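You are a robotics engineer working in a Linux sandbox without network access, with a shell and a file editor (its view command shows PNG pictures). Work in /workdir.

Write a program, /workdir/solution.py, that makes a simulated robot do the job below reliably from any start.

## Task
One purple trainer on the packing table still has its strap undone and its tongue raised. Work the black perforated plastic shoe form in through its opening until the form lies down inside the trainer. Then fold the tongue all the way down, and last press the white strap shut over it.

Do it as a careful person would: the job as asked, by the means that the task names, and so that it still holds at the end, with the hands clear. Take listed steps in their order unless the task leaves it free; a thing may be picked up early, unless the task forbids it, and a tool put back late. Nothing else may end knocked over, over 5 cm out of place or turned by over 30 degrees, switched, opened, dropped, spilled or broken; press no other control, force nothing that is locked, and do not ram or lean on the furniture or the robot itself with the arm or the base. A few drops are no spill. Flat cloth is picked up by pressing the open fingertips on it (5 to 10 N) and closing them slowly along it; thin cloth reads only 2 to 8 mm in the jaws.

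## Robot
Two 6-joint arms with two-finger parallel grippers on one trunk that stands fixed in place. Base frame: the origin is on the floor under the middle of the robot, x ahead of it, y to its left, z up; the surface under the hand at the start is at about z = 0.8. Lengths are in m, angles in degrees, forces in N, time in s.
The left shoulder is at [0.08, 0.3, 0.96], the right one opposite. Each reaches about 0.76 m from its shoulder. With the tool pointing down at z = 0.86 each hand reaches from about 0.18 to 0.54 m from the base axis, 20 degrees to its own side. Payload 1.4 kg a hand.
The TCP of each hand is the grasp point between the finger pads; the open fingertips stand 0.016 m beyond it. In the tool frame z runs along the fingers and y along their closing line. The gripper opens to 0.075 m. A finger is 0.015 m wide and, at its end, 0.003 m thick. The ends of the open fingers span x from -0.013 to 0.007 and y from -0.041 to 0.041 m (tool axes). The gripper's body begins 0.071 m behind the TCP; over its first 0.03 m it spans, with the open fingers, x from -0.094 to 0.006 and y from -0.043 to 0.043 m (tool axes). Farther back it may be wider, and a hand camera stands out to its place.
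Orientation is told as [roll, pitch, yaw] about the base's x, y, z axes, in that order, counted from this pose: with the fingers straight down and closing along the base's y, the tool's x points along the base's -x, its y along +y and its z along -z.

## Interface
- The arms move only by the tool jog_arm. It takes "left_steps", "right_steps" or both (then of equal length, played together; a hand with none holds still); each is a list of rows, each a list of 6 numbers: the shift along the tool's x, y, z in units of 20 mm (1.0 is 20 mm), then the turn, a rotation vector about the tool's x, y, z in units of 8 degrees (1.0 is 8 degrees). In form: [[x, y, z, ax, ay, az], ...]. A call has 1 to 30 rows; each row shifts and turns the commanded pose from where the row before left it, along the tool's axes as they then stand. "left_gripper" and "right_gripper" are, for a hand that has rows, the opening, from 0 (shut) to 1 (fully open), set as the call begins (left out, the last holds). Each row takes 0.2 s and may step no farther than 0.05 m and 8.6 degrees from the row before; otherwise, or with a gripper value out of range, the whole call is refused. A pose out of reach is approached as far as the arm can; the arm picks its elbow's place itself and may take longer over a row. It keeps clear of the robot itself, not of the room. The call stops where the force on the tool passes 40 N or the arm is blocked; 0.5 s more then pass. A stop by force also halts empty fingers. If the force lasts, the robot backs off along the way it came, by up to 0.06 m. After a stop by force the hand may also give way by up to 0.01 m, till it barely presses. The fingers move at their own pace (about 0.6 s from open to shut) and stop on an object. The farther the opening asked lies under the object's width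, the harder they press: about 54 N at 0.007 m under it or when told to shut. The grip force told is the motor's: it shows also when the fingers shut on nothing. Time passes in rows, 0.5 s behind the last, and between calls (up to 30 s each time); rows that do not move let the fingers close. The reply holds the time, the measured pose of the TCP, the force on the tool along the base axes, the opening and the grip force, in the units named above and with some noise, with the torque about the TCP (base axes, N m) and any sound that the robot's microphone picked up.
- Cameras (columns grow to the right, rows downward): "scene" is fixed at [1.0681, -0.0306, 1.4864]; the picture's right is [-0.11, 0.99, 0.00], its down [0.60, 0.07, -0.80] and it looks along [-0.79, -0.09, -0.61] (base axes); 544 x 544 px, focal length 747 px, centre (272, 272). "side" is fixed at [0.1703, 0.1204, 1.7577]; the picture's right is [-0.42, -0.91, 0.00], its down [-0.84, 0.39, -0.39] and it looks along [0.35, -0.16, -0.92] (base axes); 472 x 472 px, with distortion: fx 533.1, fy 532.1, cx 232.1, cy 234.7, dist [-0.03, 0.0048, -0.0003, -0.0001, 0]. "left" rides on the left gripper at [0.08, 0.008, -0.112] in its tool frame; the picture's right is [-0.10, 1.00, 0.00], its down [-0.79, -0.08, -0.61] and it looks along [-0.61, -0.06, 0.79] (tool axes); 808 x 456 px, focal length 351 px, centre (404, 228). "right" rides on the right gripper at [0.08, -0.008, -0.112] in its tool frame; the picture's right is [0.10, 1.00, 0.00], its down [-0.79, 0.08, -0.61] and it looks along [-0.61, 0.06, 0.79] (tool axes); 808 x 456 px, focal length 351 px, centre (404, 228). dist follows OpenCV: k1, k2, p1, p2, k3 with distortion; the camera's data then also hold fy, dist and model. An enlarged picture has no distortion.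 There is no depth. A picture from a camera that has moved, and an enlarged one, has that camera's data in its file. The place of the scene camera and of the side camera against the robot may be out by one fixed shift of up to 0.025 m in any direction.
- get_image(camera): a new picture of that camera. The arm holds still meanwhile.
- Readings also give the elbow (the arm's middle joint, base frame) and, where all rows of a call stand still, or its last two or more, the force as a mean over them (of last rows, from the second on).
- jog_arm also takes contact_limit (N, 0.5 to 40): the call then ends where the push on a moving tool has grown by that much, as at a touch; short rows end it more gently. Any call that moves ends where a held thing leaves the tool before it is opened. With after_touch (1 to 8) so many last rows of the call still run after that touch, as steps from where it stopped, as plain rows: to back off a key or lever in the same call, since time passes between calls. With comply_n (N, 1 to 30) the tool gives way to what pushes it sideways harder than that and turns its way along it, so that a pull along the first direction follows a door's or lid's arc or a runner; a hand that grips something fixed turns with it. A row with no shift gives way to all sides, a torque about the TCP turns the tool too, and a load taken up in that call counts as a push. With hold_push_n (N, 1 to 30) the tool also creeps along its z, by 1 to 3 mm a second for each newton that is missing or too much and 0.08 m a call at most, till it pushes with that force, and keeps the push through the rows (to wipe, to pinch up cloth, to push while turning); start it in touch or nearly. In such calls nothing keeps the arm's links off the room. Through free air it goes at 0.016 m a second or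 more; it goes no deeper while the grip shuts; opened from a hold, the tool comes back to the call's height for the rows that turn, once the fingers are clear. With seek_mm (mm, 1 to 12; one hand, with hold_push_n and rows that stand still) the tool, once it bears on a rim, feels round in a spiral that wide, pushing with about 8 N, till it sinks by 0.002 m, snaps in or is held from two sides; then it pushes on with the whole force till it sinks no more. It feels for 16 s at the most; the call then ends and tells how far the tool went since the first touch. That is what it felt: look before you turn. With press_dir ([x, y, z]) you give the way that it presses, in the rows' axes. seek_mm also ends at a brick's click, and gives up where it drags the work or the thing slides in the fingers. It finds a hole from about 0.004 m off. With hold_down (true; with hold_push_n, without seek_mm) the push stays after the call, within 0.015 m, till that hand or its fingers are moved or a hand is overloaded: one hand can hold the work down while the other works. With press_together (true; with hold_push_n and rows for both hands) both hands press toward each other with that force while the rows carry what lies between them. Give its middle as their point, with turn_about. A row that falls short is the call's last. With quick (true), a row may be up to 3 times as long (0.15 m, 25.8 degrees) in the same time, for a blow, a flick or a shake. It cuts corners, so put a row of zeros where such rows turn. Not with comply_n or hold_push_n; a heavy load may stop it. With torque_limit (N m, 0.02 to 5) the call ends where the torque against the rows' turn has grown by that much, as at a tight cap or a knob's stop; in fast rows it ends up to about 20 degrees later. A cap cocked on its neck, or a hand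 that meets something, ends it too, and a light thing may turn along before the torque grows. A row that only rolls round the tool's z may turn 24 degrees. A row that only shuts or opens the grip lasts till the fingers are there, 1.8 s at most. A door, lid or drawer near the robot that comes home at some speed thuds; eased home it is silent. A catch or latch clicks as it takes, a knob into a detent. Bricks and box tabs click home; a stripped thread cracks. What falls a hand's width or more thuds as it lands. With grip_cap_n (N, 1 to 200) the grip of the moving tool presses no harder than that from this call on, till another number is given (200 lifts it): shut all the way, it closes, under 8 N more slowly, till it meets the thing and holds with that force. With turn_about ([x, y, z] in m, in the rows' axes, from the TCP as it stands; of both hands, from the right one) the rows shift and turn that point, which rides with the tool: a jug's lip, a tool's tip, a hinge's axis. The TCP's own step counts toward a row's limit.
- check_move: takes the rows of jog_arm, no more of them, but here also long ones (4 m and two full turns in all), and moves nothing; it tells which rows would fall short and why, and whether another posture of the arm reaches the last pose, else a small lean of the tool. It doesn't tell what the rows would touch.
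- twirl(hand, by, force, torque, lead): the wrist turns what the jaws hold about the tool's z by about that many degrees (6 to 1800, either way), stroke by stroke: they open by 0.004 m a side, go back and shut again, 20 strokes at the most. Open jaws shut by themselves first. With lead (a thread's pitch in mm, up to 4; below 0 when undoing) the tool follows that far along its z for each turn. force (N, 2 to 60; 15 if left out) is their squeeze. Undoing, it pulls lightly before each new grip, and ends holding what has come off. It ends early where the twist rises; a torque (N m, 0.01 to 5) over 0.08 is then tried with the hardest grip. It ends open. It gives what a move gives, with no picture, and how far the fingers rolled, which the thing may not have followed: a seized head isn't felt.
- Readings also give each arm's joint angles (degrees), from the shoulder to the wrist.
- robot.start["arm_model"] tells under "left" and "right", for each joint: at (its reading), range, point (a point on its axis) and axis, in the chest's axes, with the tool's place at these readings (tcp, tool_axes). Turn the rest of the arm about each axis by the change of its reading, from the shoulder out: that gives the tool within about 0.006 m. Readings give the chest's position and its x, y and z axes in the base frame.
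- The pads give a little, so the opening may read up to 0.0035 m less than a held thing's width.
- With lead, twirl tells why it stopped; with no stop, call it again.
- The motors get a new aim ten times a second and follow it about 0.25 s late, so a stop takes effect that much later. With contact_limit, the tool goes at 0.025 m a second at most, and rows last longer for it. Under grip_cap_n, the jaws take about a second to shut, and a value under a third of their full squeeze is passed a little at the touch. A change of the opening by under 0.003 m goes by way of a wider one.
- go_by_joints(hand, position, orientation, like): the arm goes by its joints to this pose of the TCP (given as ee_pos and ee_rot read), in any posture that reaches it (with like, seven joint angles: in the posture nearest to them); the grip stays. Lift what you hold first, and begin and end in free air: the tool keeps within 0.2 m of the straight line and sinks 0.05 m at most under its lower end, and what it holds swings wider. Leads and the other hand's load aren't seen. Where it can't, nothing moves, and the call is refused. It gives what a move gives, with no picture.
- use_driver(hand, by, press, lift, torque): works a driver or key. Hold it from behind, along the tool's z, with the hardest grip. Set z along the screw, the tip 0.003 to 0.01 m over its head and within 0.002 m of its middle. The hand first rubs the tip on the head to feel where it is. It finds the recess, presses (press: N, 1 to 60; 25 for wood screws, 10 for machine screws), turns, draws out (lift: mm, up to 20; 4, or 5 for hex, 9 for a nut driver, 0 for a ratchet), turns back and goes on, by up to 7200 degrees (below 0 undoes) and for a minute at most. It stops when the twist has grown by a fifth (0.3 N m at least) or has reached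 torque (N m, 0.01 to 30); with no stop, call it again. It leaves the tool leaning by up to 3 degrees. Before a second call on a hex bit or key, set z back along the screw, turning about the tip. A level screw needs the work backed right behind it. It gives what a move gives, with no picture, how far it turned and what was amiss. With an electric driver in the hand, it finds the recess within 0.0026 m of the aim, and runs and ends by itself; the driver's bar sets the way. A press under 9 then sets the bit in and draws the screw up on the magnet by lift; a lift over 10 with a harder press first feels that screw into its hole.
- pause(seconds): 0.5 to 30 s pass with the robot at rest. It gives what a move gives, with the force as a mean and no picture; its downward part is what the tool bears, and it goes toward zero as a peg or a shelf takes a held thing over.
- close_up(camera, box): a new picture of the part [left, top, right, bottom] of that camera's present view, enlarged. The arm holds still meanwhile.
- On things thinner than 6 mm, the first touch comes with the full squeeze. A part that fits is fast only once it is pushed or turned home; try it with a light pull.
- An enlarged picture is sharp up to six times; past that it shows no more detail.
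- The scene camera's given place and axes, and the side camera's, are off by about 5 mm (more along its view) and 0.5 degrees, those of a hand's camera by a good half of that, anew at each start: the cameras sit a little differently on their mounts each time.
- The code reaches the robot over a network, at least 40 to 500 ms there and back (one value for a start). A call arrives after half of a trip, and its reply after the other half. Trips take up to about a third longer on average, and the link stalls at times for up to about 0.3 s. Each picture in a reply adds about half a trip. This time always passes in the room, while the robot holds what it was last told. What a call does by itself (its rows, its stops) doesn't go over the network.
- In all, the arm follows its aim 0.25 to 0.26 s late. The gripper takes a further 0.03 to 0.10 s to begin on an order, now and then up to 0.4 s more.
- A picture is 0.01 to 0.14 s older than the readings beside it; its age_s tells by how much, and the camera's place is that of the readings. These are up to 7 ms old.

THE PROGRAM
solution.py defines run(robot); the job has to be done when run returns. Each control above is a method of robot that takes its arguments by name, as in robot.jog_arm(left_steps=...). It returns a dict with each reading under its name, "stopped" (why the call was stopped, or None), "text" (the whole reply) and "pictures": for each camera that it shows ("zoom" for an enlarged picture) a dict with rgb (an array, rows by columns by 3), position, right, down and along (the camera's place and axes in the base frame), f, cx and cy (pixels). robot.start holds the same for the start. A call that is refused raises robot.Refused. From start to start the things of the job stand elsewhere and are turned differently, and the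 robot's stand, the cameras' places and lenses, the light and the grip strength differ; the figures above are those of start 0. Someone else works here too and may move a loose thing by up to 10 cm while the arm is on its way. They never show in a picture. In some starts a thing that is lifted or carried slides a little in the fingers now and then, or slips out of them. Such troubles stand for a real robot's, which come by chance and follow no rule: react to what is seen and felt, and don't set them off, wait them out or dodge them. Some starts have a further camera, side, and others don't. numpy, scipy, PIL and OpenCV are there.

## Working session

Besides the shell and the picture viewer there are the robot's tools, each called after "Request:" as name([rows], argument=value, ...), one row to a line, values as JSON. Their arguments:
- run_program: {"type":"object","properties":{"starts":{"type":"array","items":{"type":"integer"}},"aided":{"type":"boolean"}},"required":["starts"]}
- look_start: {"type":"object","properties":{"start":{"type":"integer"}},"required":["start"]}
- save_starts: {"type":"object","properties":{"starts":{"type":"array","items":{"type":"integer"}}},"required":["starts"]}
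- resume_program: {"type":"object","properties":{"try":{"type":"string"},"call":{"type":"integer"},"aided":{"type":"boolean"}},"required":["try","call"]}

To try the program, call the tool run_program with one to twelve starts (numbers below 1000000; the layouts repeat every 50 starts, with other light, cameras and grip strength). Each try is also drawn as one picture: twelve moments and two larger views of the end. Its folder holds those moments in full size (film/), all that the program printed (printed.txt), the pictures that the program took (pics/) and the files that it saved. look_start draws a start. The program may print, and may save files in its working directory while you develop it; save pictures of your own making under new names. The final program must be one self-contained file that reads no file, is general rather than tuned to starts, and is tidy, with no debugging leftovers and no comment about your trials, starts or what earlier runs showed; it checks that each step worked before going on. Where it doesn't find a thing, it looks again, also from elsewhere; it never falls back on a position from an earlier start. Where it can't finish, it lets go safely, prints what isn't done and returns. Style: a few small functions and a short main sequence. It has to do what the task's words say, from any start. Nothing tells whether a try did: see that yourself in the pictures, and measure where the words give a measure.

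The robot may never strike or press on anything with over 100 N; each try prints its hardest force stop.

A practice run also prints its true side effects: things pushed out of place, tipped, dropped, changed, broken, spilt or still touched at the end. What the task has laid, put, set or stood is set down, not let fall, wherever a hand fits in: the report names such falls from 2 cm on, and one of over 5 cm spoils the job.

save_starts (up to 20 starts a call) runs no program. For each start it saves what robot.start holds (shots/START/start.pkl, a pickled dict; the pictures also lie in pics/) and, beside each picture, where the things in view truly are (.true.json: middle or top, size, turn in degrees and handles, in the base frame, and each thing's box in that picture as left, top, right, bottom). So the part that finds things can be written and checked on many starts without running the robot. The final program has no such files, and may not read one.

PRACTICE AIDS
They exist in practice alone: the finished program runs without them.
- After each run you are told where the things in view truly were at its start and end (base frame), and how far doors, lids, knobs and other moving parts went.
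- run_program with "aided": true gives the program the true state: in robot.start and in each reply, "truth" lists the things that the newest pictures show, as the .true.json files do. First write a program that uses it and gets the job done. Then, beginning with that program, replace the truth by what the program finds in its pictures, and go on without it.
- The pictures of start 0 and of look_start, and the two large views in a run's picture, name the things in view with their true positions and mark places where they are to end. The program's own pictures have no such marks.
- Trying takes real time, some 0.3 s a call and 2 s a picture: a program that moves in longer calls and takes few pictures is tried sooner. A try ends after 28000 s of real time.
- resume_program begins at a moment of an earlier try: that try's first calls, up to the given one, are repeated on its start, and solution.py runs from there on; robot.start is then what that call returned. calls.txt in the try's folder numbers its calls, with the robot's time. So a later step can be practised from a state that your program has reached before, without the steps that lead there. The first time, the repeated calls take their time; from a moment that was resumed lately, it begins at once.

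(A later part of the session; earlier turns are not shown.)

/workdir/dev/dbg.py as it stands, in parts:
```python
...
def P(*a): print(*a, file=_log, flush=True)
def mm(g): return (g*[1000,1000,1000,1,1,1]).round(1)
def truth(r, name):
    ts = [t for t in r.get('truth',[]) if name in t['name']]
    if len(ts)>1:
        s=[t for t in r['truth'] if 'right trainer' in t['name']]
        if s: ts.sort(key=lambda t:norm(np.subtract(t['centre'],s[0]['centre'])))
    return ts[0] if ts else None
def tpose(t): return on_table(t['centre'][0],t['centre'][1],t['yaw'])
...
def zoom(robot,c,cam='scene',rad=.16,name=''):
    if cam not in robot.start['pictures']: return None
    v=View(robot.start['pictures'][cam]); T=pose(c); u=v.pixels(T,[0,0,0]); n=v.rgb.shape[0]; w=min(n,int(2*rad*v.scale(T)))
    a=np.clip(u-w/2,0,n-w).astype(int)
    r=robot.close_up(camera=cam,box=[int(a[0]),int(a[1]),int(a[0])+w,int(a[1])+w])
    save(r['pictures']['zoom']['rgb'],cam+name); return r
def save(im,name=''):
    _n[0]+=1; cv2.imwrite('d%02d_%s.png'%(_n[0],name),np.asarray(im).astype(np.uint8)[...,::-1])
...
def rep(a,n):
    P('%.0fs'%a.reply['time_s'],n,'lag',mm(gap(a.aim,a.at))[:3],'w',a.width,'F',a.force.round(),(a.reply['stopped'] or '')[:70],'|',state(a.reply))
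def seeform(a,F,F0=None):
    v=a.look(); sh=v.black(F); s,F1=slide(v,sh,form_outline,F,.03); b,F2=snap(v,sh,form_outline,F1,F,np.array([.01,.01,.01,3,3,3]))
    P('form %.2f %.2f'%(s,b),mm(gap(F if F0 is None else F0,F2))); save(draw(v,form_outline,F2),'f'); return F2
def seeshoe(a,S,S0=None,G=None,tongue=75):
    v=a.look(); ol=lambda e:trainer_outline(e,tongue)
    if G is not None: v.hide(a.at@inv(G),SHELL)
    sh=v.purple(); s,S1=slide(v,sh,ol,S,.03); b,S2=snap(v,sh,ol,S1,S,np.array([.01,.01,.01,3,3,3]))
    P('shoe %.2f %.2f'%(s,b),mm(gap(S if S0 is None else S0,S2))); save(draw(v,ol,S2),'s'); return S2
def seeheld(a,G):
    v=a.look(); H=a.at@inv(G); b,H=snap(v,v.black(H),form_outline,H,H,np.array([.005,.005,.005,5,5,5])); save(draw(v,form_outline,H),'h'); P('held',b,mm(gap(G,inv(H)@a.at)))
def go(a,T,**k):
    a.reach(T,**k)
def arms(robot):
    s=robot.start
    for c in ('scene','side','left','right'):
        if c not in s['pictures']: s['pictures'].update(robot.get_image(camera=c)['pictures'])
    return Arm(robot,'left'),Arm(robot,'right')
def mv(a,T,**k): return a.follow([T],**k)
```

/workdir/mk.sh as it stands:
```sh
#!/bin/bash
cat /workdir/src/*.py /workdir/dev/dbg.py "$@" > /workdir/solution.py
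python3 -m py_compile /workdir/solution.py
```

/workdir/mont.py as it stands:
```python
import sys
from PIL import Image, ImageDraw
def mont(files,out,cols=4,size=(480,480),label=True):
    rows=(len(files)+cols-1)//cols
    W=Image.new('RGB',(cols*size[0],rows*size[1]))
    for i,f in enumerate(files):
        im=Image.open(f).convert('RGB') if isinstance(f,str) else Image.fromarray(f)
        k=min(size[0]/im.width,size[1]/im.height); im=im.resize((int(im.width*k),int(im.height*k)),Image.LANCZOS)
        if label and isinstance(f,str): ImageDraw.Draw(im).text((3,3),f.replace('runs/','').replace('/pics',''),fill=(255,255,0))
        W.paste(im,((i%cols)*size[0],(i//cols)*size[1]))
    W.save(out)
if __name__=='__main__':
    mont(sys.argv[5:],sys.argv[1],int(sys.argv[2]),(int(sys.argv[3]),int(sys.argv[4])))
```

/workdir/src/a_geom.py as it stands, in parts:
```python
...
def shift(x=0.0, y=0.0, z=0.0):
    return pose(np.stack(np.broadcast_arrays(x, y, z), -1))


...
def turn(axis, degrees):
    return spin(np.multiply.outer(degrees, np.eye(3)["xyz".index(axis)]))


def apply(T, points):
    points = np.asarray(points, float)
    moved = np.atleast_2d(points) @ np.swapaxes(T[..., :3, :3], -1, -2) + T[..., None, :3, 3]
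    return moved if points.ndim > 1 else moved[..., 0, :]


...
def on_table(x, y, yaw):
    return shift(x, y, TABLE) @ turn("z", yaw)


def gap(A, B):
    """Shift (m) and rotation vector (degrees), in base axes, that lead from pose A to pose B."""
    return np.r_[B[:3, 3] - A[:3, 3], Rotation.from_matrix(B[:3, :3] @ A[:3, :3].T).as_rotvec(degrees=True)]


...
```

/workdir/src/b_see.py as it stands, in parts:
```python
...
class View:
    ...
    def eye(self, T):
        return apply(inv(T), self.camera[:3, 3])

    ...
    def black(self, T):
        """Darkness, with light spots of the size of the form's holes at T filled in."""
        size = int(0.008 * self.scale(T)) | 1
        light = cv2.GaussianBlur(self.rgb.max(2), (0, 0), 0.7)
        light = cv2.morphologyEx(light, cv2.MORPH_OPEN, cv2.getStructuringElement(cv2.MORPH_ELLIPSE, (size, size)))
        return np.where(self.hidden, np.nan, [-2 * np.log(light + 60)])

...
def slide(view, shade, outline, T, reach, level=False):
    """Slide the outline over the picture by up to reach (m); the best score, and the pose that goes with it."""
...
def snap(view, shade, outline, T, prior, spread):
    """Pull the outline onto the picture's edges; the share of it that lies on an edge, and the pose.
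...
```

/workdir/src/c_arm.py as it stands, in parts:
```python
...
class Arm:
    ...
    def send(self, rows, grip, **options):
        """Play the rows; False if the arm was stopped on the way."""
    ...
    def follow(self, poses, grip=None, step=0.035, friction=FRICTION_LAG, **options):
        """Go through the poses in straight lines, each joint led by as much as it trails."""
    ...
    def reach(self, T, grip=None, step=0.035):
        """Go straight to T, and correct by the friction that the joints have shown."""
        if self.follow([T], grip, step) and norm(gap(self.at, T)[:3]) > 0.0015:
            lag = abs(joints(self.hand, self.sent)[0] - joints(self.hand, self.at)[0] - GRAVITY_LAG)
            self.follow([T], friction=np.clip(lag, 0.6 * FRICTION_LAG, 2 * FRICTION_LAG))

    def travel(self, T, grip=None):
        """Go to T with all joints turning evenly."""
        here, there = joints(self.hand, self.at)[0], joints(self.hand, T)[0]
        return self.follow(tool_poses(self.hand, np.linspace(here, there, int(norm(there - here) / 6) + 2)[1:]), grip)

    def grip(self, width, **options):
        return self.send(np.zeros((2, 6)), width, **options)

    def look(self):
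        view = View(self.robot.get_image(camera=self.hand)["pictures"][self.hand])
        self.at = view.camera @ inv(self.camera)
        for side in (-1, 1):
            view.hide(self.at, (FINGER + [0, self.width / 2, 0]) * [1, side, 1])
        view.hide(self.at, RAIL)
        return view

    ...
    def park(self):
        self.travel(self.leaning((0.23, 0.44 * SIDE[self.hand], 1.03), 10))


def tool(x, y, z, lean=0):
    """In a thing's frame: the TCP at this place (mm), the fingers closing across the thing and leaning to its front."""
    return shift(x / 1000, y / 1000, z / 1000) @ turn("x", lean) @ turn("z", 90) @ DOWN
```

```bash
cd /workdir && cat > dev/e6.py <<'E'
def run(robot):
    L,R=arms(robot)
    for a in (L,R): a.follow([shift(-.04,0,.11)@a.aim])
    R.park(); R=L
    home=on_table(.46,.15,-110)
    def now(): return tpose(truth(R.reply if truth(R.reply,'form') else robot.get_image(camera='scene'),'form'))
    def see(G):
        F0=now(); R.reach(F0@shift(z=.035)@G,.075); v=R.look(); sh=v.black(F0); _,F=slide(v,sh,form_outline,F0,.02); b,F=snap(v,sh,form_outline,F,F0,np.array([.01,.01,.01,3,3,3])); return F0,F
    def rehome():
        if norm(gap(now(),home)[:3])<.015: return
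        G=tool(0,8,17,20); F0,F=see(G); R.follow([F@G],step=.005); R.grip(0,grip_cap_n=10)
        R.follow([home@inv(F0)@R.aim],step=.02); R.grip(.075); R.follow([shift(z=.04)@R.aim])
    R.travel(now()@shift(z=.08)@tool(0,8,17,20)); rehome()
    for y,z in [(8,z) for z in (12,16,20,24,28,32)]+[(y,15) for y in (28,18,-2,-12,-22,-32,-42)]+[(-12,22),(-12,28)]:
        G=tool(0,y,z,0); F0,F=see(G)
        R.reach(F@shift(z=.012)@G); R.follow([F@G],step=.005)
        def rp(n):
            f=truth(R.reply,'form'); return '%s %s w%.1f %s t%d %s'%(n,mm(gap(np.eye(4),inv(F)@R.at))[1:3],R.width*1e3,(apply(inv(F0),f['centre'])*1000).round()[1:],f['tilt'],'STOP' if R.reply['stopped'] else '')
        o=[(y,z),mm(gap(np.eye(4),inv(F0)@F))[1:3],'at',mm(gap(np.eye(4),inv(F)@R.at))[1:3]]
        R.grip(0,grip_cap_n=4); R.grip(None); o.append(rp('| 4N')); save(R.look().rgb[:330,250:560])
        A=R.aim; R.follow([shift(z=.018)@A],step=.01); R.send(np.zeros((10,6)),None); o.append(rp('| lift'));
        R.grip(0,grip_cap_n=30); R.send(np.zeros((10,6)),None); o.append(rp('| 30N')); P(*o)
        if R.width>.04: R.follow([A],step=.01)
        R.grip(.075); R.follow([shift(z=.04)@A]); rehome()
    F0,F=see(tool(0,-30,17,30)); R.follow([F@tool(0,-90,50,45)]); R.grip(0)
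    R.reach(F@tool(0,-85,20,45))
    for y in (-76,-72,-68,-64,-60,-56,-52): R.follow([F@tool(0,y,20,45)],step=.005); P(rp('poke'))
E
./mk.sh dev/e6.py
```

```text
(no output)
```

Request:
run_program(starts=[17], aided=true)

```text
start 17: the program crashed; ended at 12 s after 6 calls; force stops 0; side effects: none; picture: runs/013_start17/film.png
truly, at the start (base frame, m): small shoe form middle [0.477, 0.036, 0.818], turned -75.0 degrees; small purple right trainer middle [0.586, -0.142, 0.852], turned 119.0 degrees; shoe tongue middle [0.557, -0.157, 0.903], turned to 75.0 degrees (shut 0.0, open 75.0); hook-and-loop strap middle [0.613, -0.195, 0.882], turned to 88.0 degrees (shut 0.0, open 88.0); strap end middle [0.622, -0.213, 0.936], turned to 70.4 degrees (shut 0.0, open 70.0); inner side of the collar middle [0.629, -0.15, 0.871], turned to -0.0 degrees (shut 0.0, open 28.0); outer side of the collar middle [0.602, -0.1, 0.871], turned to -0.0 degrees (shut 0.0, open 28.0); check card middle [0.73, 0.19, 0.8], turned -88.0 degrees; outer side of the collar middle [0.765, -0.379, 0.871], turned to -0.0 degrees (shut 0.0, open 28.0); crepe rubber block middle [0.71, 0.06, 0.81], turned -78.0 degrees; small purple left trainer middle [0.801, -0.405, 0.852], turned -86.0 degrees; top drawer middle [0.662, 0.58, 0.661], slid to 0.0 (shut 0.0, open 0.415)
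truly, at the end (base frame, m): small shoe form middle [0.514, -0.012, 0.818], turned -68.0 degrees; small purple right trainer middle [0.586, -0.142, 0.852], turned 119.0 degrees; shoe tongue middle [0.557, -0.157, 0.903], turned to 75.0 degrees (shut 0.0, open 75.0); hook-and-loop strap middle [0.613, -0.195, 0.882], turned to 88.0 degrees (shut 0.0, open 88.0); outer side of the collar middle [0.602, -0.1, 0.871], turned to -0.0 degrees (shut 0.0, open 28.0); inner side of the collar middle [0.629, -0.15, 0.871], turned to -0.0 degrees (shut 0.0, open 28.0); crepe rubber block middle [0.71, 0.06, 0.81], turned -78.0 degrees; strap end middle [0.622, -0.213, 0.936], turned to 70.4 degrees (shut 0.0, open 70.0); check card middle [0.73, 0.19, 0.8], turned -88.0 degrees; nail brush middle [0.83, 0.07, 0.816], turned -10.0 degrees; shoe box middle [0.86, -0.16, 0.855], turned -180.0 degrees; rubber stamp middle [0.87, 0.24, 0.838], turned -85.0 degrees
truly, parts that move: shoe tongue turns from 0 (shut) to 75 (open) degrees: 75 at the start, 75 to 75 on the way, 75 at the end; hook-and-loop strap turns from 0 (shut) to 88 (open) degrees: 88 at the start, 88 to 88 on the way, 88 at the end; strap end turns from 0 (shut) to 70 (open) degrees: 70.4 at the start, 70.4 to 70.4 on the way, 70.4 at the end; inner side of the collar turns from 0 (shut) to 28 (open) degrees: -0 at the start, -0 to -0 on the way, -0 at the end; outer side of the collar turns from 0 (shut) to 28 (open) degrees: -0 at the start, -0 to -0 on the way, -0 at the end; outer side of the collar turns from 0 (shut) to 28 (open) degrees: -0 at the start, -0 to -0 on the way, -0 at the end; top drawer slides from 0 (shut) to 415 (open) mm: 0 at the start, 0 to 0 on the way, 0 at the end; outer side of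 the collar turns from 0 (shut) to 28 (open) degrees: -0 at the start, -0 to -0 on the way, -0 at the end
Traceback (most recent call last):
  File "solution.py", line 442, in run
    R.travel(now()@shift(z=.08)@tool(0,8,17,20)); rehome()
                                                  ~~~~~~^^
  File "solution.py", line 440, in rehome
    G=tool(0,8,17,20); F0,F=see(G); R.follow([F@G],step=.005); R.grip(0,grip_cap_n=10)
                                    ~~~~~~~~^^^^^^^^^^^^^^^^^
  File "solution.py", line 328, in follow
    raise Unfinished("a place is out of the arm's reach")
<run_path>.Unfinished: a place is out of the arm's reach
```

```bash
cd /workdir && d=$(ls -d runs/* | tail -1); cat $d/log.txt 
```

```text
(no output)
```

```bash
cd /workdir && sed -i 's/tool(0,8,17,20)/tool(0,4,17,35)/g' dev/e6.py && ./mk.sh dev/e6.py
```

```text
(no output)
```

Request:
run_program(starts=[17], aided=true)

```text
start 17: the program ran to its end; ended at 473 s after 285 calls; force stops 0; side effects: form l is still touched; picture: runs/014_start17/film.png
truly, at the start (base frame, m): small shoe form middle [0.477, 0.036, 0.818], turned -75.0 degrees; small purple right trainer middle [0.586, -0.142, 0.852], turned 119.0 degrees; shoe tongue middle [0.557, -0.157, 0.903], turned to 75.0 degrees (shut 0.0, open 75.0); hook-and-loop strap middle [0.613, -0.195, 0.882], turned to 88.0 degrees (shut 0.0, open 88.0); strap end middle [0.622, -0.213, 0.936], turned to 70.4 degrees (shut 0.0, open 70.0); inner side of the collar middle [0.629, -0.15, 0.871], turned to -0.0 degrees (shut 0.0, open 28.0); outer side of the collar middle [0.602, -0.1, 0.871], turned to -0.0 degrees (shut 0.0, open 28.0); check card middle [0.73, 0.19, 0.8], turned -88.0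 degrees; outer side of the collar middle [0.765, -0.379, 0.871], turned to -0.0 degrees (shut 0.0, open 28.0); crepe rubber block middle [0.71, 0.06, 0.81], turned -78.0 degrees; small purple left trainer middle [0.801, -0.405, 0.852], turned -86.0 degrees; top drawer middle [0.662, 0.58, 0.661], slid to 0.0 (shut 0.0, open 0.415)
truly, at the end (base frame, m): small shoe form middle [0.471, 0.16, 0.818], turned -108.0 degrees; small purple right trainer middle [0.586, -0.142, 0.852], turned 119.0 degrees; shoe tongue middle [0.557, -0.157, 0.903], turned to 75.0 degrees (shut 0.0, open 75.0); hook-and-loop strap middle [0.613, -0.195, 0.882], turned to 88.0 degrees (shut 0.0, open 88.0); check card middle [0.73, 0.19, 0.8], turned -88.0 degrees; crepe rubber block middle [0.71, 0.06, 0.81], turned -78.0 degrees; outer side of the collar middle [0.602, -0.1, 0.871], turned to -0.0 degrees (shut 0.0, open 28.0); inner side of the collar middle [0.629, -0.15, 0.871], turned to -0.0 degrees (shut 0.0, open 28.0); nail brush middle [0.83, 0.07, 0.816], turned -10.0 degrees
truly, parts that move: shoe tongue turns from 0 (shut) to 75 (open) degrees: 75 at the start, 75 to 75 on the way, 75 at the end; hook-and-loop strap turns from 0 (shut) to 88 (open) degrees: 88 at the start, 88 to 88 on the way, 88 at the end; strap end turns from 0 (shut) to 70 (open) degrees: 70.4 at the start, 70.4 to 70.4 on the way, 70.4 at the end; inner side of the collar turns from 0 (shut) to 28 (open) degrees: -0 at the start, -0 to -0 on the way, -0 at the end; outer side of the collar turns from 0 (shut) to 28 (open) degrees: -0 at the start, -0 to -0 on the way, -0 at the end; outer side of the collar turns from 0 (shut) to 28 (open) degrees: -0 at the start, -0 to -0 on the way, -0 at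 the end; top drawer slides from 0 (shut) to 415 (open) mm: 0 at the start, 0 to 0 on the way, 0 at the end; outer side of the collar turns from 0 (shut) to 28 (open) degrees: -0 at the start, -0 to -0 on the way, -0 at the end
```

```bash
cd /workdir && d=$(ls -d runs/* | tail -1); cat $d/log.txt 
```

```text
(8, 12) [-2.3 -1. ] at [ 9.  17.6] | 4N [ 9.8 17.6] w53.0 [ 0. 18.] t1  | lift [ 6.  27.8] w53.0 [-3. 28.] t1  | 30N [ 7.  31.2] w51.5 [-1. 30.] t4 
(8, 16) [-1.7 -0.5] at [ 9.4 18.3] | 4N [ 9.  17.4] w52.4 [ 0. 18.] t1  | lift [ 5.6 30.6] w52.4 [-3. 31.] t1  | 30N [ 5.9 31.7] w51.8 [-2. 32.] t1 
(8, 20) [-2.1 -0.6] at [ 9.6 21.8] | 4N [ 7.4 17.8] w52.4 [ 0. 18.] t1  | lift [10.5 40.8] w52.4 [ 3. 41.] t1  | 30N [ 9.9 43.7] w0.0 [-3. 18.] t0 
(8, 24) [-1.9 -1.4] at [ 8.3 27.7] | 4N [ 7.3 26.4] w47.4 [ 0. 18.] t1  | lift [10.6 45.8] w47.4 [ 3. 37.] t1  | 30N [10.5 45.7] w0.0 [-8. 18.] t0 
(8, 28) [-3.  -0.5] at [11.  29.4] | 4N [10.3 28.1] w45.9 [-0. 18.] t0  | lift [ 7.5 44.3] w45.9 [-3. 33.] t1  | 30N [ 8.1 45.5] w0.0 [-10.  18.] t0 
(8, 32) [-2.7 -0.8] at [ 9.8 32.9] | 4N [10.3 34.3] w43.4 [ 1. 19.] t2  | lift [ 6.8 48. ] w43.4 [-2. 32.] t2  | 30N [ 6.6 47.7] w0.0 [-1. 18.] t0 
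(28, 15) [-1.4 -1. ] at [26.2 18.1] | 4N [28.4 17.5] w49.9 [-0. 18.] t0  | lift [26.9 27.1] w17.7 [-22.  19.] t0  | 30N [26.8 27.1] w17.0 [-22.  18.] t0 
(18, 15) [-2.8 -0.7] at [15.3 17.5] | 4N [16.3 17. ] w52.4 [-1. 18.] t0  | lift [15.7 29.3] w52.4 [-1. 30.] t0  | 30N [15.8 29.7] w51.2 [-1. 28.] t4 
(-2, 15) [-2.2 -1.3] at [-2.3 18.1] | 4N [-2.  17.4] w52.7 [ 0. 18.] t0  | lift [-3.5 30.2] w52.7 [-1. 30.] t1  | 30N [-1.6 33. ] w52.1 [ 1. 33.] t0 
(-12, 15) [-2.4 -2.1] at [-13.1  19. ] | 4N [-12.2  18.3] w53.0 [ 0. 18.] t1  | lift [-16.1  25.5] w52.4 [-4. 22.] t5  | 30N [-14.7  27.3] w51.5 [-2. 24.] t4 
(-22, 15) [-2.6 -2.6] at [-22.8  19.7] | 4N [-21.8  19.1] w49.0 [ 1. 19.] t3  | lift [-23.3  33.6] w39.4 [ 2. 18.] t0  | 30N [-23.2  45.6] w0.0 [44. 18.] t0 STOP
(-32, 15) [-1.9 -3. ] at [-31.5  19.6] | 4N [-33.8  19.7] w42.2 [ 1. 18.] t0  | lift [-35.5  29.2] w34.7 [ 4. 18.] t0  | 30N [-46.9  40. ] w17.4 [ 9. 18.] t0 
(-42, 15) [-1.6 -2.3] at [-41.9  17.7] | 4N [-41.5  16.7] w38.7 [ 3. 18.] t1  | lift [-44.7  29.9] w16.7 [22. 18.] t0  | 30N [-44.6  30. ] w15.8 [22. 18.] t0 
(-12, 22) [-2.8 -1.7] at [-11.   22.3] | 4N [-11.3  21.3] w51.2 [ 0. 18.] t1  | lift [-8.5 47.7] w10.2 [-4. 18.] t0 STOP | 30N [-9. 48.] w0.0 [-4. 18.] t0 
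(-12, 28) [-2.5 -1.8] at [-11.6  27.5] | 4N [-12.   27.1] w47.7 [ 1. 18.] t1  | lift [-14.5  44.5] w47.7 [-2. 35.] t1  | 30N [-11.9  48.5] w0.0 [-3. 18.] t0 
poke [-75.7  19.9] w0.0 [ 0. 18.] t0 
poke [-71.3  19.3] w0.0 [ 0. 18.] t0 
poke [-68.6  18.8] w0.0 [ 0. 18.] t0 
poke [-65.5  17.7] w0.0 [ 0. 18.] t0 
poke [-62.2  17.9] w0.0 [ 3. 18.] t0 
poke [-57.4  18.4] w0.0 [ 9. 18.] t0 
poke [-52.9  18.5] w0.0 [13. 18.] t0 
```

```bash
cd /workdir && cat > dev/e4.py <<'E'
def run(robot):
    L,R=arms(robot)
    o=robot.get_image(camera='scene'); F0=tpose(truth(o,'form')); S0=tpose(truth(o,'right trainer'))
    G=tool(0,-14,15,45)
    R.travel(F0@shift(z=.17)@G@shift(z=-.07))
    go(R,F0@shift(y=-.02,z=.04)@G); F=seeform(R,F0,F0)
    go(R,F@shift(z=.012)@G); mv(R,F@G,step=.005); rep(R,'at')
    R.grip(0,grip_cap_n=6); R.grip(None); rep(R,'gripped')
    R.follow([shift(z=.18)@R.aim],step=.012); rep(R,'lifted')
    if R.width<.04: return
    seeheld(R,G)
    S=S0
    R.follow([S@tool(0,-110,210,25)],step=.02)
    for T0 in (tool(0,-90,175,12),):
        go(R,S@T0); rep(R,'over'); S=seeshoe(R,S,S0,G)
    for ny,nz,p in ((-20,92,35),(-12,75,35),(0,62,33),(12,54,32),(24,46,31),(36,39,30),(48,33,27),(62,28,20)):
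        T=S@shift(0,ny/1e3,nz/1e3)@turn('x',-p)@shift(y=-.053)@G
        if ny==-20: go(R,T)
        else: R.follow([T],step=.004)
        rep(R,((apply(inv(S)@T@inv(G),[0,0,.018])*1000).round(),p))
        save(R.look().rgb[:330,250:560])
    R.grip(R.width+.006); rep(R,'open'); save(R.look().rgb[:330,250:560])
    R.follow([S@tool(0,-20,100,20),S@tool(0,-90,160,15)],step=.008); rep(R,'out')
    zoom(robot,S0[:3,3]+[-.03,0,.07],rad=.1); save(R.look().rgb[:330,250:560],'out')
E
./mk.sh dev/e4.py; cat > last.sh <<'E'
#!/bin/bash
d=$(ls -d /workdir/runs/* | tail -1); cat $d/log.txt | sed 's/array//g'; f=$(ls $d/d*.png 2>/dev/null| tail -${1:-14}); [ -n "$f" ] && cd /workdir && python3 mont.py pics/a.png 7 250 266 $(echo $f | sed 's#/workdir/##g')
E
chmod +x last.sh
```

```text
(no output)
```

Request:
resume_program(try="005_start11", call=21, aided=true)

```text
start 11: the program ran to its end; ended at 81 s after 42 calls; force stops 0; side effects: none; picture: runs/015_start11/film.png
truly, at the start (base frame, m): small shoe form middle [0.529, 0.102, 0.818], turned 89.0 degrees; small purple right trainer middle [0.565, -0.19, 0.852], turned -90.0 degrees; shoe tongue middle [0.598, -0.191, 0.903], turned to 75.0 degrees (shut 0.0, open 75.0); hook-and-loop strap middle [0.568, -0.131, 0.882], turned to 88.0 degrees (shut 0.0, open 88.0); outer side of the collar middle [0.531, -0.219, 0.871], turned to -0.0 degrees (shut 0.0, open 28.0); inner side of the collar middle [0.531, -0.162, 0.871], turned to -0.0 degrees (shut 0.0, open 28.0); strap end middle [0.569, -0.11, 0.936], turned to 70.4 degrees (shut 0.0, open 70.0); check card middle [0.78, 0.19, 0.8], turned -88.0 degrees; crepe rubber block middle [0.76, 0.06, 0.81], turned -78.0 degrees
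truly, at the end (base frame, m): small shoe form middle [0.55, -0.198, 0.833], turned 87.0 degrees; small purple right trainer middle [0.568, -0.189, 0.852], turned -92.0 degrees; shoe tongue middle [0.601, -0.19, 0.903], turned to 75.0 degrees (shut 0.0, open 75.0); hook-and-loop strap middle [0.572, -0.129, 0.882], turned to 88.0 degrees (shut 0.0, open 88.0); outer side of the collar middle [0.534, -0.217, 0.871], turned to -0.0 degrees (shut 0.0, open 28.0); inner side of the collar middle [0.535, -0.161, 0.871], turned to -0.0 degrees (shut 0.0, open 28.0); strap end middle [0.573, -0.109, 0.936], turned to 70.4 degrees (shut 0.0, open 70.0); outer side of the collar middle [0.815, -0.379, 0.871], turned to -0.0 degrees (shut 0.0, open 28.0); crepe rubber block middle [0.76, 0.06, 0.81], turned -78.0 degrees; strap end middle [0.852, -0.373, 0.869], turned to -0.0 degrees (shut 0.0, open 70.0); inner side of the collar middle [0.82, -0.435, 0.871], turned to -0.0 degrees (shut 0.0, open 28.0); shoe tongue middle [0.847, -0.405, 0.879], turned to -0.0 degrees (shut 0.0, open 75.0)
truly, parts that move: shoe tongue turns from 0 (shut) to 75 (open) degrees: 75 at the start, 75 to 75 on the way, 75 at the end; hook-and-loop strap turns from 0 (shut) to 88 (open) degrees: 88 at the start, 88 to 88 on the way, 88 at the end; outer side of the collar turns from 0 (shut) to 28 (open) degrees: -0 at the start, -0 to -0 on the way, -0 at the end; inner side of the collar turns from 0 (shut) to 28 (open) degrees: -0 at the start, -0 to -0 on the way, -0 at the end; strap end turns from 0 (shut) to 70 (open) degrees: 70.4 at the start, 70.4 to 70.4 on the way, 70.4 at the end; inner side of the collar turns from 0 (shut) to 28 (open) degrees: -0 at the start, -0 to -0 on the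 way, -0 at the end; inner side of the collar turns from 0 (shut) to 28 (open) degrees: -0 at the start, -0 to -0 on the way, -0 at the end; shoe tongue turns from 0 (shut) to 75 (open) degrees: 75 at the start, 75 to 75 on the way, 75 at the end
```

```bash
/workdir/last.sh
```

```text
form 0.81 0.72 [-1.   1.2  3.9 -0.6 -1.4  1.8]
46s at lag [2.9 0.6 4.2] w 0.0751 F [0. 0. 2.]  | shoe [0.565, -0.19, 0.852] -90.0 t0 form [-223.  -72.   18.] y38 t0 [0.799, 0.836]
49s gripped lag [2.6 0.5 3.1] w 0.0518 F [0. 0. 0.]  | shoe [0.565, -0.19, 0.852] -90.0 t0 form [-222.  -70.   18.] y39 t0 [0.8, 0.837]
53s lifted lag [ 1.8 -1.7 -2. ] w 0.0518 F [ 0. -1. -2.]  | shoe [0.565, -0.19, 0.852] -90.0 t0 form [-221.  -71.  192.] y39 t1 [0.973, 1.011]
held 0.6 [-0.1  1.7  3.5  2.5  1.  -2.4]
58s over lag [0.9 0.5 2. ] w 0.0518 F [ 1. -0. -1.]  | shoe [0.565, -0.19, 0.852] -90.0 t0 form [ -0. -77. 168.] y-2 t33 [0.924, 1.013]
shoe 0.49 0.86 [-2.3  3.3  3.5  0.6  0.1  1.4]
60s (([  0., -53., 137.]), 35) lag [ 2.3  0.4 -2.1] w 0.0518 F [9. 1. 2.]  | shoe [0.565, -0.19, 0.852] -90.0 t0 form [ -0. -54. 135.] y0 t36 [0.889, 0.981]
62s (([  0., -45., 120.]), 35) lag [2.5 0.  3.1] w 0.0518 F [5. 2. 3.]  | shoe [0.565, -0.19, 0.852] -90.0 t0 form [ -1. -46. 123.] y-1 t36 [0.877, 0.97]
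64s (([  0., -35., 106.]), 33) lag [ 2.7 -0.1  4.6] w 0.0517 F [10.  3.  2.]  | shoe [0.565, -0.19, 0.852] -91.0 t0 form [ -1. -38. 112.] y1 t23 [0.874, 0.95]
67s (([  0., -23.,  97.]), 32) lag [0. 0. 0.] w 0.0394 F [7. 1. 2.] stopped in row 4 (right hand): the held thing left the tool; the comma | shoe [0.565, -0.191, 0.852] -90.0 t0 form [ -3. -27.  67.] y-52 t80 [0.826, 0.908]
69s (([  0., -12.,  89.]), 31) lag [ 0.1 -0.3  0.5] w 0.0023 F [-13.  -2.  -3.]  | shoe [0.565, -0.191, 0.852] -90.0 t0 form [ 10. -19.  35.] y173 t154 [0.798, 0.873]
71s (([ 0., -1., 81.]), 30) lag [0.6 0.7 0.7] w 0.0 F [-3.  0.  1.]  | shoe [0.565, -0.191, 0.852] -90.0 t0 form [ 10. -19.  35.] y173 t154 [0.798, 0.873]
72s (([ 0.,  9., 73.]), 27) lag [-0.9 -0.6 -1. ] w 0.0 F [14.  3.  1.]  | shoe [0.565, -0.191, 0.852] -90.0 t0 form [ 10. -19.  35.] y173 t154 [0.798, 0.873]
74s (([ 0., 18., 63.]), 20) lag [-1.5  1.2  5.2] w 0.0 F [11.  2.  2.]  | shoe [0.566, -0.19, 0.852] -91.0 t0 form [ 10. -19.  35.] y178 t159 [0.798, 0.871]
76s open lag [-1.9  0.6  4.4] w 0.005 F [-4. -1. -2.]  | shoe [0.568, -0.189, 0.852] -92.0 t0 form [ 10. -18.  33.] y179 t165 [0.8, 0.866]
81s out lag [ 0.3 -0.7  0.5] w 0.005 F [4. 0. 1.]  | shoe [0.568, -0.189, 0.852] -92.0 t0 form [ 10. -18.  33.] y179 t165 [0.8, 0.866]
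```

View /workdir/pics/a.png

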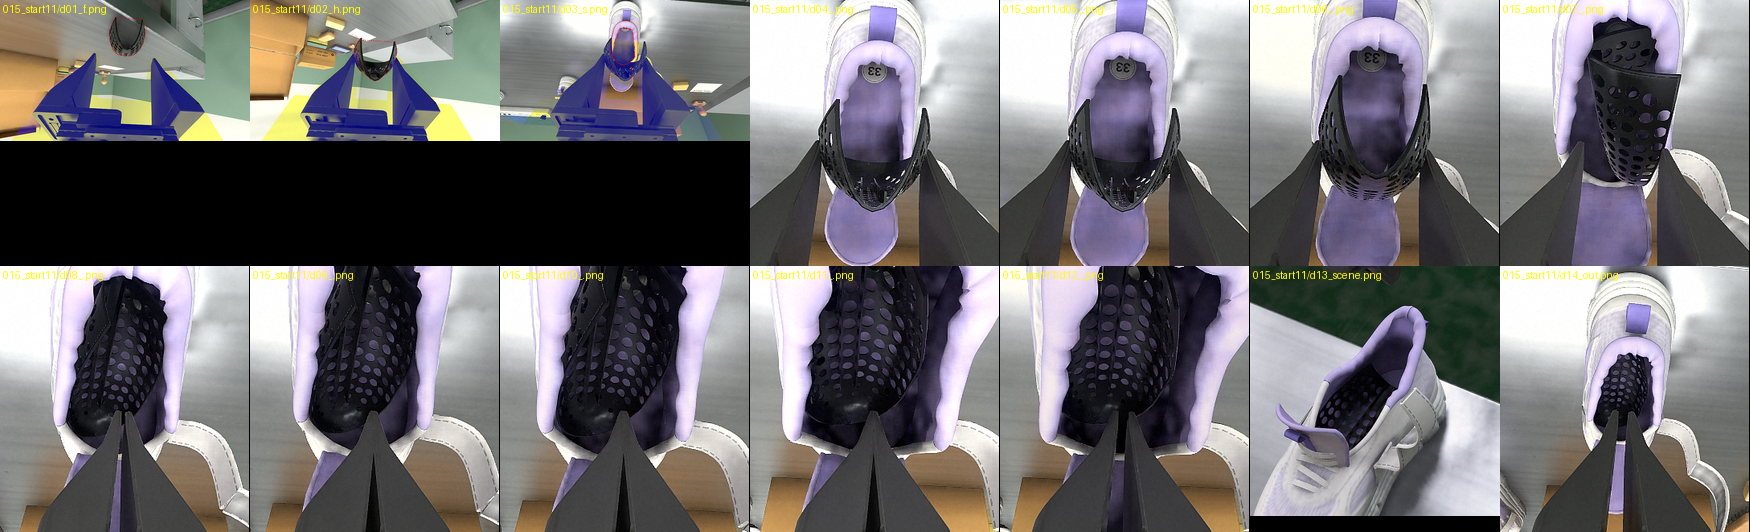

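```bash
cd /workdir && cat > dev/e7.py <<'E'
def run(robot):
    L,R=arms(robot)
    o=robot.get_image(camera='scene'); F0=tpose(truth(o,'form')); S0=tpose(truth(o,'right trainer'))
    fl=turn('z',180)
    L.travel(F0@tool(0,-30,100,25)@fl); L.reach(F0@tool(0,-30,70,25)@fl); F=seeform(L,F0,F0)
    L.follow([F@tool(0,-85,70,28)@fl],0); L.reach(F@tool(0,-80,21,28)@fl)
    for y in (-72,-68,-64,-60,-56,-52,-48,-44):
        L.follow([F@tool(0,y,21,28)@fl],step=.005); P(mm(gap(np.eye(4),inv(F)@L.at))[:3],(apply(inv(F0),truth(L.reply,'form')['centre'])*1000).round())
    L.follow([F@tool(0,-80,21,28)@fl,F@tool(0,-85,90,28)@fl]); L.park()
    R.travel(S0@tool(0,-60,200,25),0); R.reach(S0@tool(0,-45,140,20)); S=seeshoe(R,S0,S0)
    for x in (0,12,16,20,24,28,32,0):
        R.reach(S@tool(x,-35,80,20),step=.005); rep(R,x)
    S=tpose(truth(R.reply,'right trainer'))@inv(S0)@S; R.reach(S@tool(0,-35,80,20))
    for w in (.03,.036,.042,.048,.054,.06): R.grip(w); rep(R,w); P(R.reply['right_gripper_force']); save(R.look().rgb[:330,250:560])
E
./mk.sh dev/e7.py
```

```text
(no output)
```

Request:
resume_program(try="005_start11", call=21, aided=true)

```text
start 11: the program ran to its end; ended at 111 s after 57 calls; force stops 0; side effects: shoe p outer is still touched; shoe p inner is still touched; picture: runs/016_start11/film.png
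truly, at the start (base frame, m): small shoe form middle [0.529, 0.102, 0.818], turned 89.0 degrees; small purple right trainer middle [0.565, -0.19, 0.852], turned -90.0 degrees; shoe tongue middle [0.598, -0.191, 0.903], turned to 75.0 degrees (shut 0.0, open 75.0); hook-and-loop strap middle [0.568, -0.131, 0.882], turned to 88.0 degrees (shut 0.0, open 88.0); outer side of the collar middle [0.531, -0.219, 0.871], turned to -0.0 degrees (shut 0.0, open 28.0); inner side of the collar middle [0.531, -0.162, 0.871], turned to -0.0 degrees (shut 0.0, open 28.0); strap end middle [0.569, -0.11, 0.936], turned to 70.4 degrees (shut 0.0, open 70.0); check card middle [0.78, 0.19, 0.8], turned -88.0 degrees; crepe rubber block middle [0.76, 0.06, 0.81], turned -78.0 degrees
truly, at the end (base frame, m): small shoe form middle [0.5, 0.038, 0.818], turned -54.0 degrees; small purple right trainer middle [0.563, -0.196, 0.852], turned -86.0 degrees; shoe tongue middle [0.596, -0.194, 0.903], turned to 75.0 degrees (shut 0.0, open 75.0); hook-and-loop strap middle [0.562, -0.136, 0.882], turned to 88.0 degrees (shut 0.0, open 88.0); outer side of the collar middle [0.532, -0.234, 0.871], turned to 28.0 degrees (shut 0.0, open 28.0); inner side of the collar middle [0.527, -0.166, 0.871], turned to 18.8 degrees (shut 0.0, open 28.0); strap end middle [0.561, -0.115, 0.936], turned to 70.4 degrees (shut 0.0, open 70.0); outer side of the collar middle [0.815, -0.379, 0.871], turned to -0.0 degrees (shut 0.0, open 28.0); crepe rubber block middle [0.76, 0.06, 0.81], turned -78.0 degrees; inner side of the collar middle [0.82, -0.435, 0.871], turned to -0.0 degrees (shut 0.0, open 28.0); shoe tongue middle [0.847, -0.405, 0.879], turned to -0.0 degrees (shut 0.0, open 75.0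); small purple left trainer middle [0.851, -0.405, 0.852], turned -86.0 degrees; shoe box middle [0.91, -0.16, 0.855], turned -180.0 degrees; nail brush middle [0.88, 0.07, 0.816], turned -10.0 degrees
truly, parts that move: shoe tongue turns from 0 (shut) to 75 (open) degrees: 75 at the start, 75 to 75 on the way, 75 at the end; hook-and-loop strap turns from 0 (shut) to 88 (open) degrees: 88 at the start, 87.9 to 88 on the way, 88 at the end; outer side of the collar turns from 0 (shut) to 28 (open) degrees: -0 at the start, -0 to -0 on the way, -0 at the end; inner side of the collar turns from 0 (shut) to 28 (open) degrees: -0 at the start, -0 to -0 on the way, -0 at the end; strap end turns from 0 (shut) to 70 (open) degrees: 70.4 at the start, 70.4 to 70.4 on the way, 70.4 at the end; strap end turns from 0 (shut) to 70 (open) degrees: 70.4 at the start, 70.4 to 70.4 on the way, 70.4 at the end; outer side of the collar turns from 0 (shut) to 28 (open) degrees: -0 at the start, -0 to 0.1 on the way, 0.1 at the end; outer side of the collar turns from 0 (shut) to 28 (open) degrees: -0 at the start, -0 to -0 on the way, -0 at the end
```

```bash
/workdir/last.sh 7 | sed 's/ form \[.*0.836\]//'
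```

```text
form 0.84 0.79 [ 0.9  5.7  3.   0.2 -0.5  0.3]
[ -1.8 -66.4  17.8] [ 0.  0. 18.]
[ -0.9 -66.4  18.5] [ 0.  0. 18.]
[ -0.1 -59.1  19.4] [ 0.  0. 18.]
[  0.  -57.8  19.4] [ 0.  0. 18.]
[  0.1 -50.5  19.3] [-0.  3. 18.]
[ -0.  -50.4  19.3] [-0.  3. 18.]
[ -1.6 -42.6  18.6] [-2.  8. 18.]
[  1.7 -42.2  20.5] [ 0.  9. 18.]
shoe 0.55 0.75 [-2.3 -0.1  2.   0.5  0.2  1.1]
82s 0 lag [-1.2  0.6 -3. ] w 0.0 F [-9. -2. -1.]  | shoe [0.565, -0.19, 0.852] -90.0 t0
84s 12 lag [-0.4 -0.9 -0.2] w 0.0 F [ 2.  0. -1.]  | shoe [0.565, -0.19, 0.852] -90.0 t0
85s 16 lag [ 0.3 -1.  -0.6] w 0.0 F [-2.  0. -2.]  | shoe [0.565, -0.19, 0.852] -90.0 t0
86s 20 lag [0.9 1.  2.3] w 0.0 F [6. 3. 1.]  | shoe [0.565, -0.19, 0.852] -90.0 t0 co 1.9
88s 24 lag [1.3 2.2 1.3] w 0.0 F [2. 2. 1.]  | shoe [0.565, -0.191, 0.852] -90.0 t1 co 4.9
90s 28 lag [2.3 1.2 2.7] w 0.0 F [ 8.  3. -0.]  | shoe [0.564, -0.194, 0.852] -87.0 t0 co 6.2
92s 32 lag [2.4 2.5 2.5] w 0.0 F [9. 2. 4.]  | shoe [0.564, -0.196, 0.852] -86.0 t0 co 6.3
95s 0 lag [ 2.4 -0.3  3. ] w 0.0 F [ 4. -0.  2.]  | shoe [0.563, -0.196, 0.852] -86.0 t0
98s 0.03 lag [ 1.2 -0.1  2.9] w 0.0301 F [ 0.  1. -0.]  | shoe [0.563, -0.196, 0.852] -86.0 t0
0.1
100s 0.036 lag [1.6 0.3 3.1] w 0.0358 F [-0.  1. -1.]  | shoe [0.563, -0.196, 0.852] -86.0 t0 co 5.2 ci 0.7
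0.1
101s 0.042 lag [1.6 0.3 4.2] w 0.0418 F [2. 0. 1.]  | shoe [0.563, -0.196, 0.852] -86.0 t0 co 11.0 ci 8.4
0.0
103s 0.048 lag [1.6 0.2 4.8] w 0.0475 F [2. 1. 1.]  | shoe [0.563, -0.196, 0.852] -86.0 t0 co 18.8 ci 13.9
0.1
104s 0.054 lag [1.2 0.3 5. ] w 0.0527 F [1. 0. 1.]  | shoe [0.563, -0.195, 0.852] -86.0 t0 co 28.0 ci 16.7
0.1
110s 0.06 lag [1.4 0.2 5. ] w 0.0542 F [2. 1. 2.]  | shoe [0.563, -0.196, 0.852] -86.0 t0 co 28.0 ci 18.8
0.1
```

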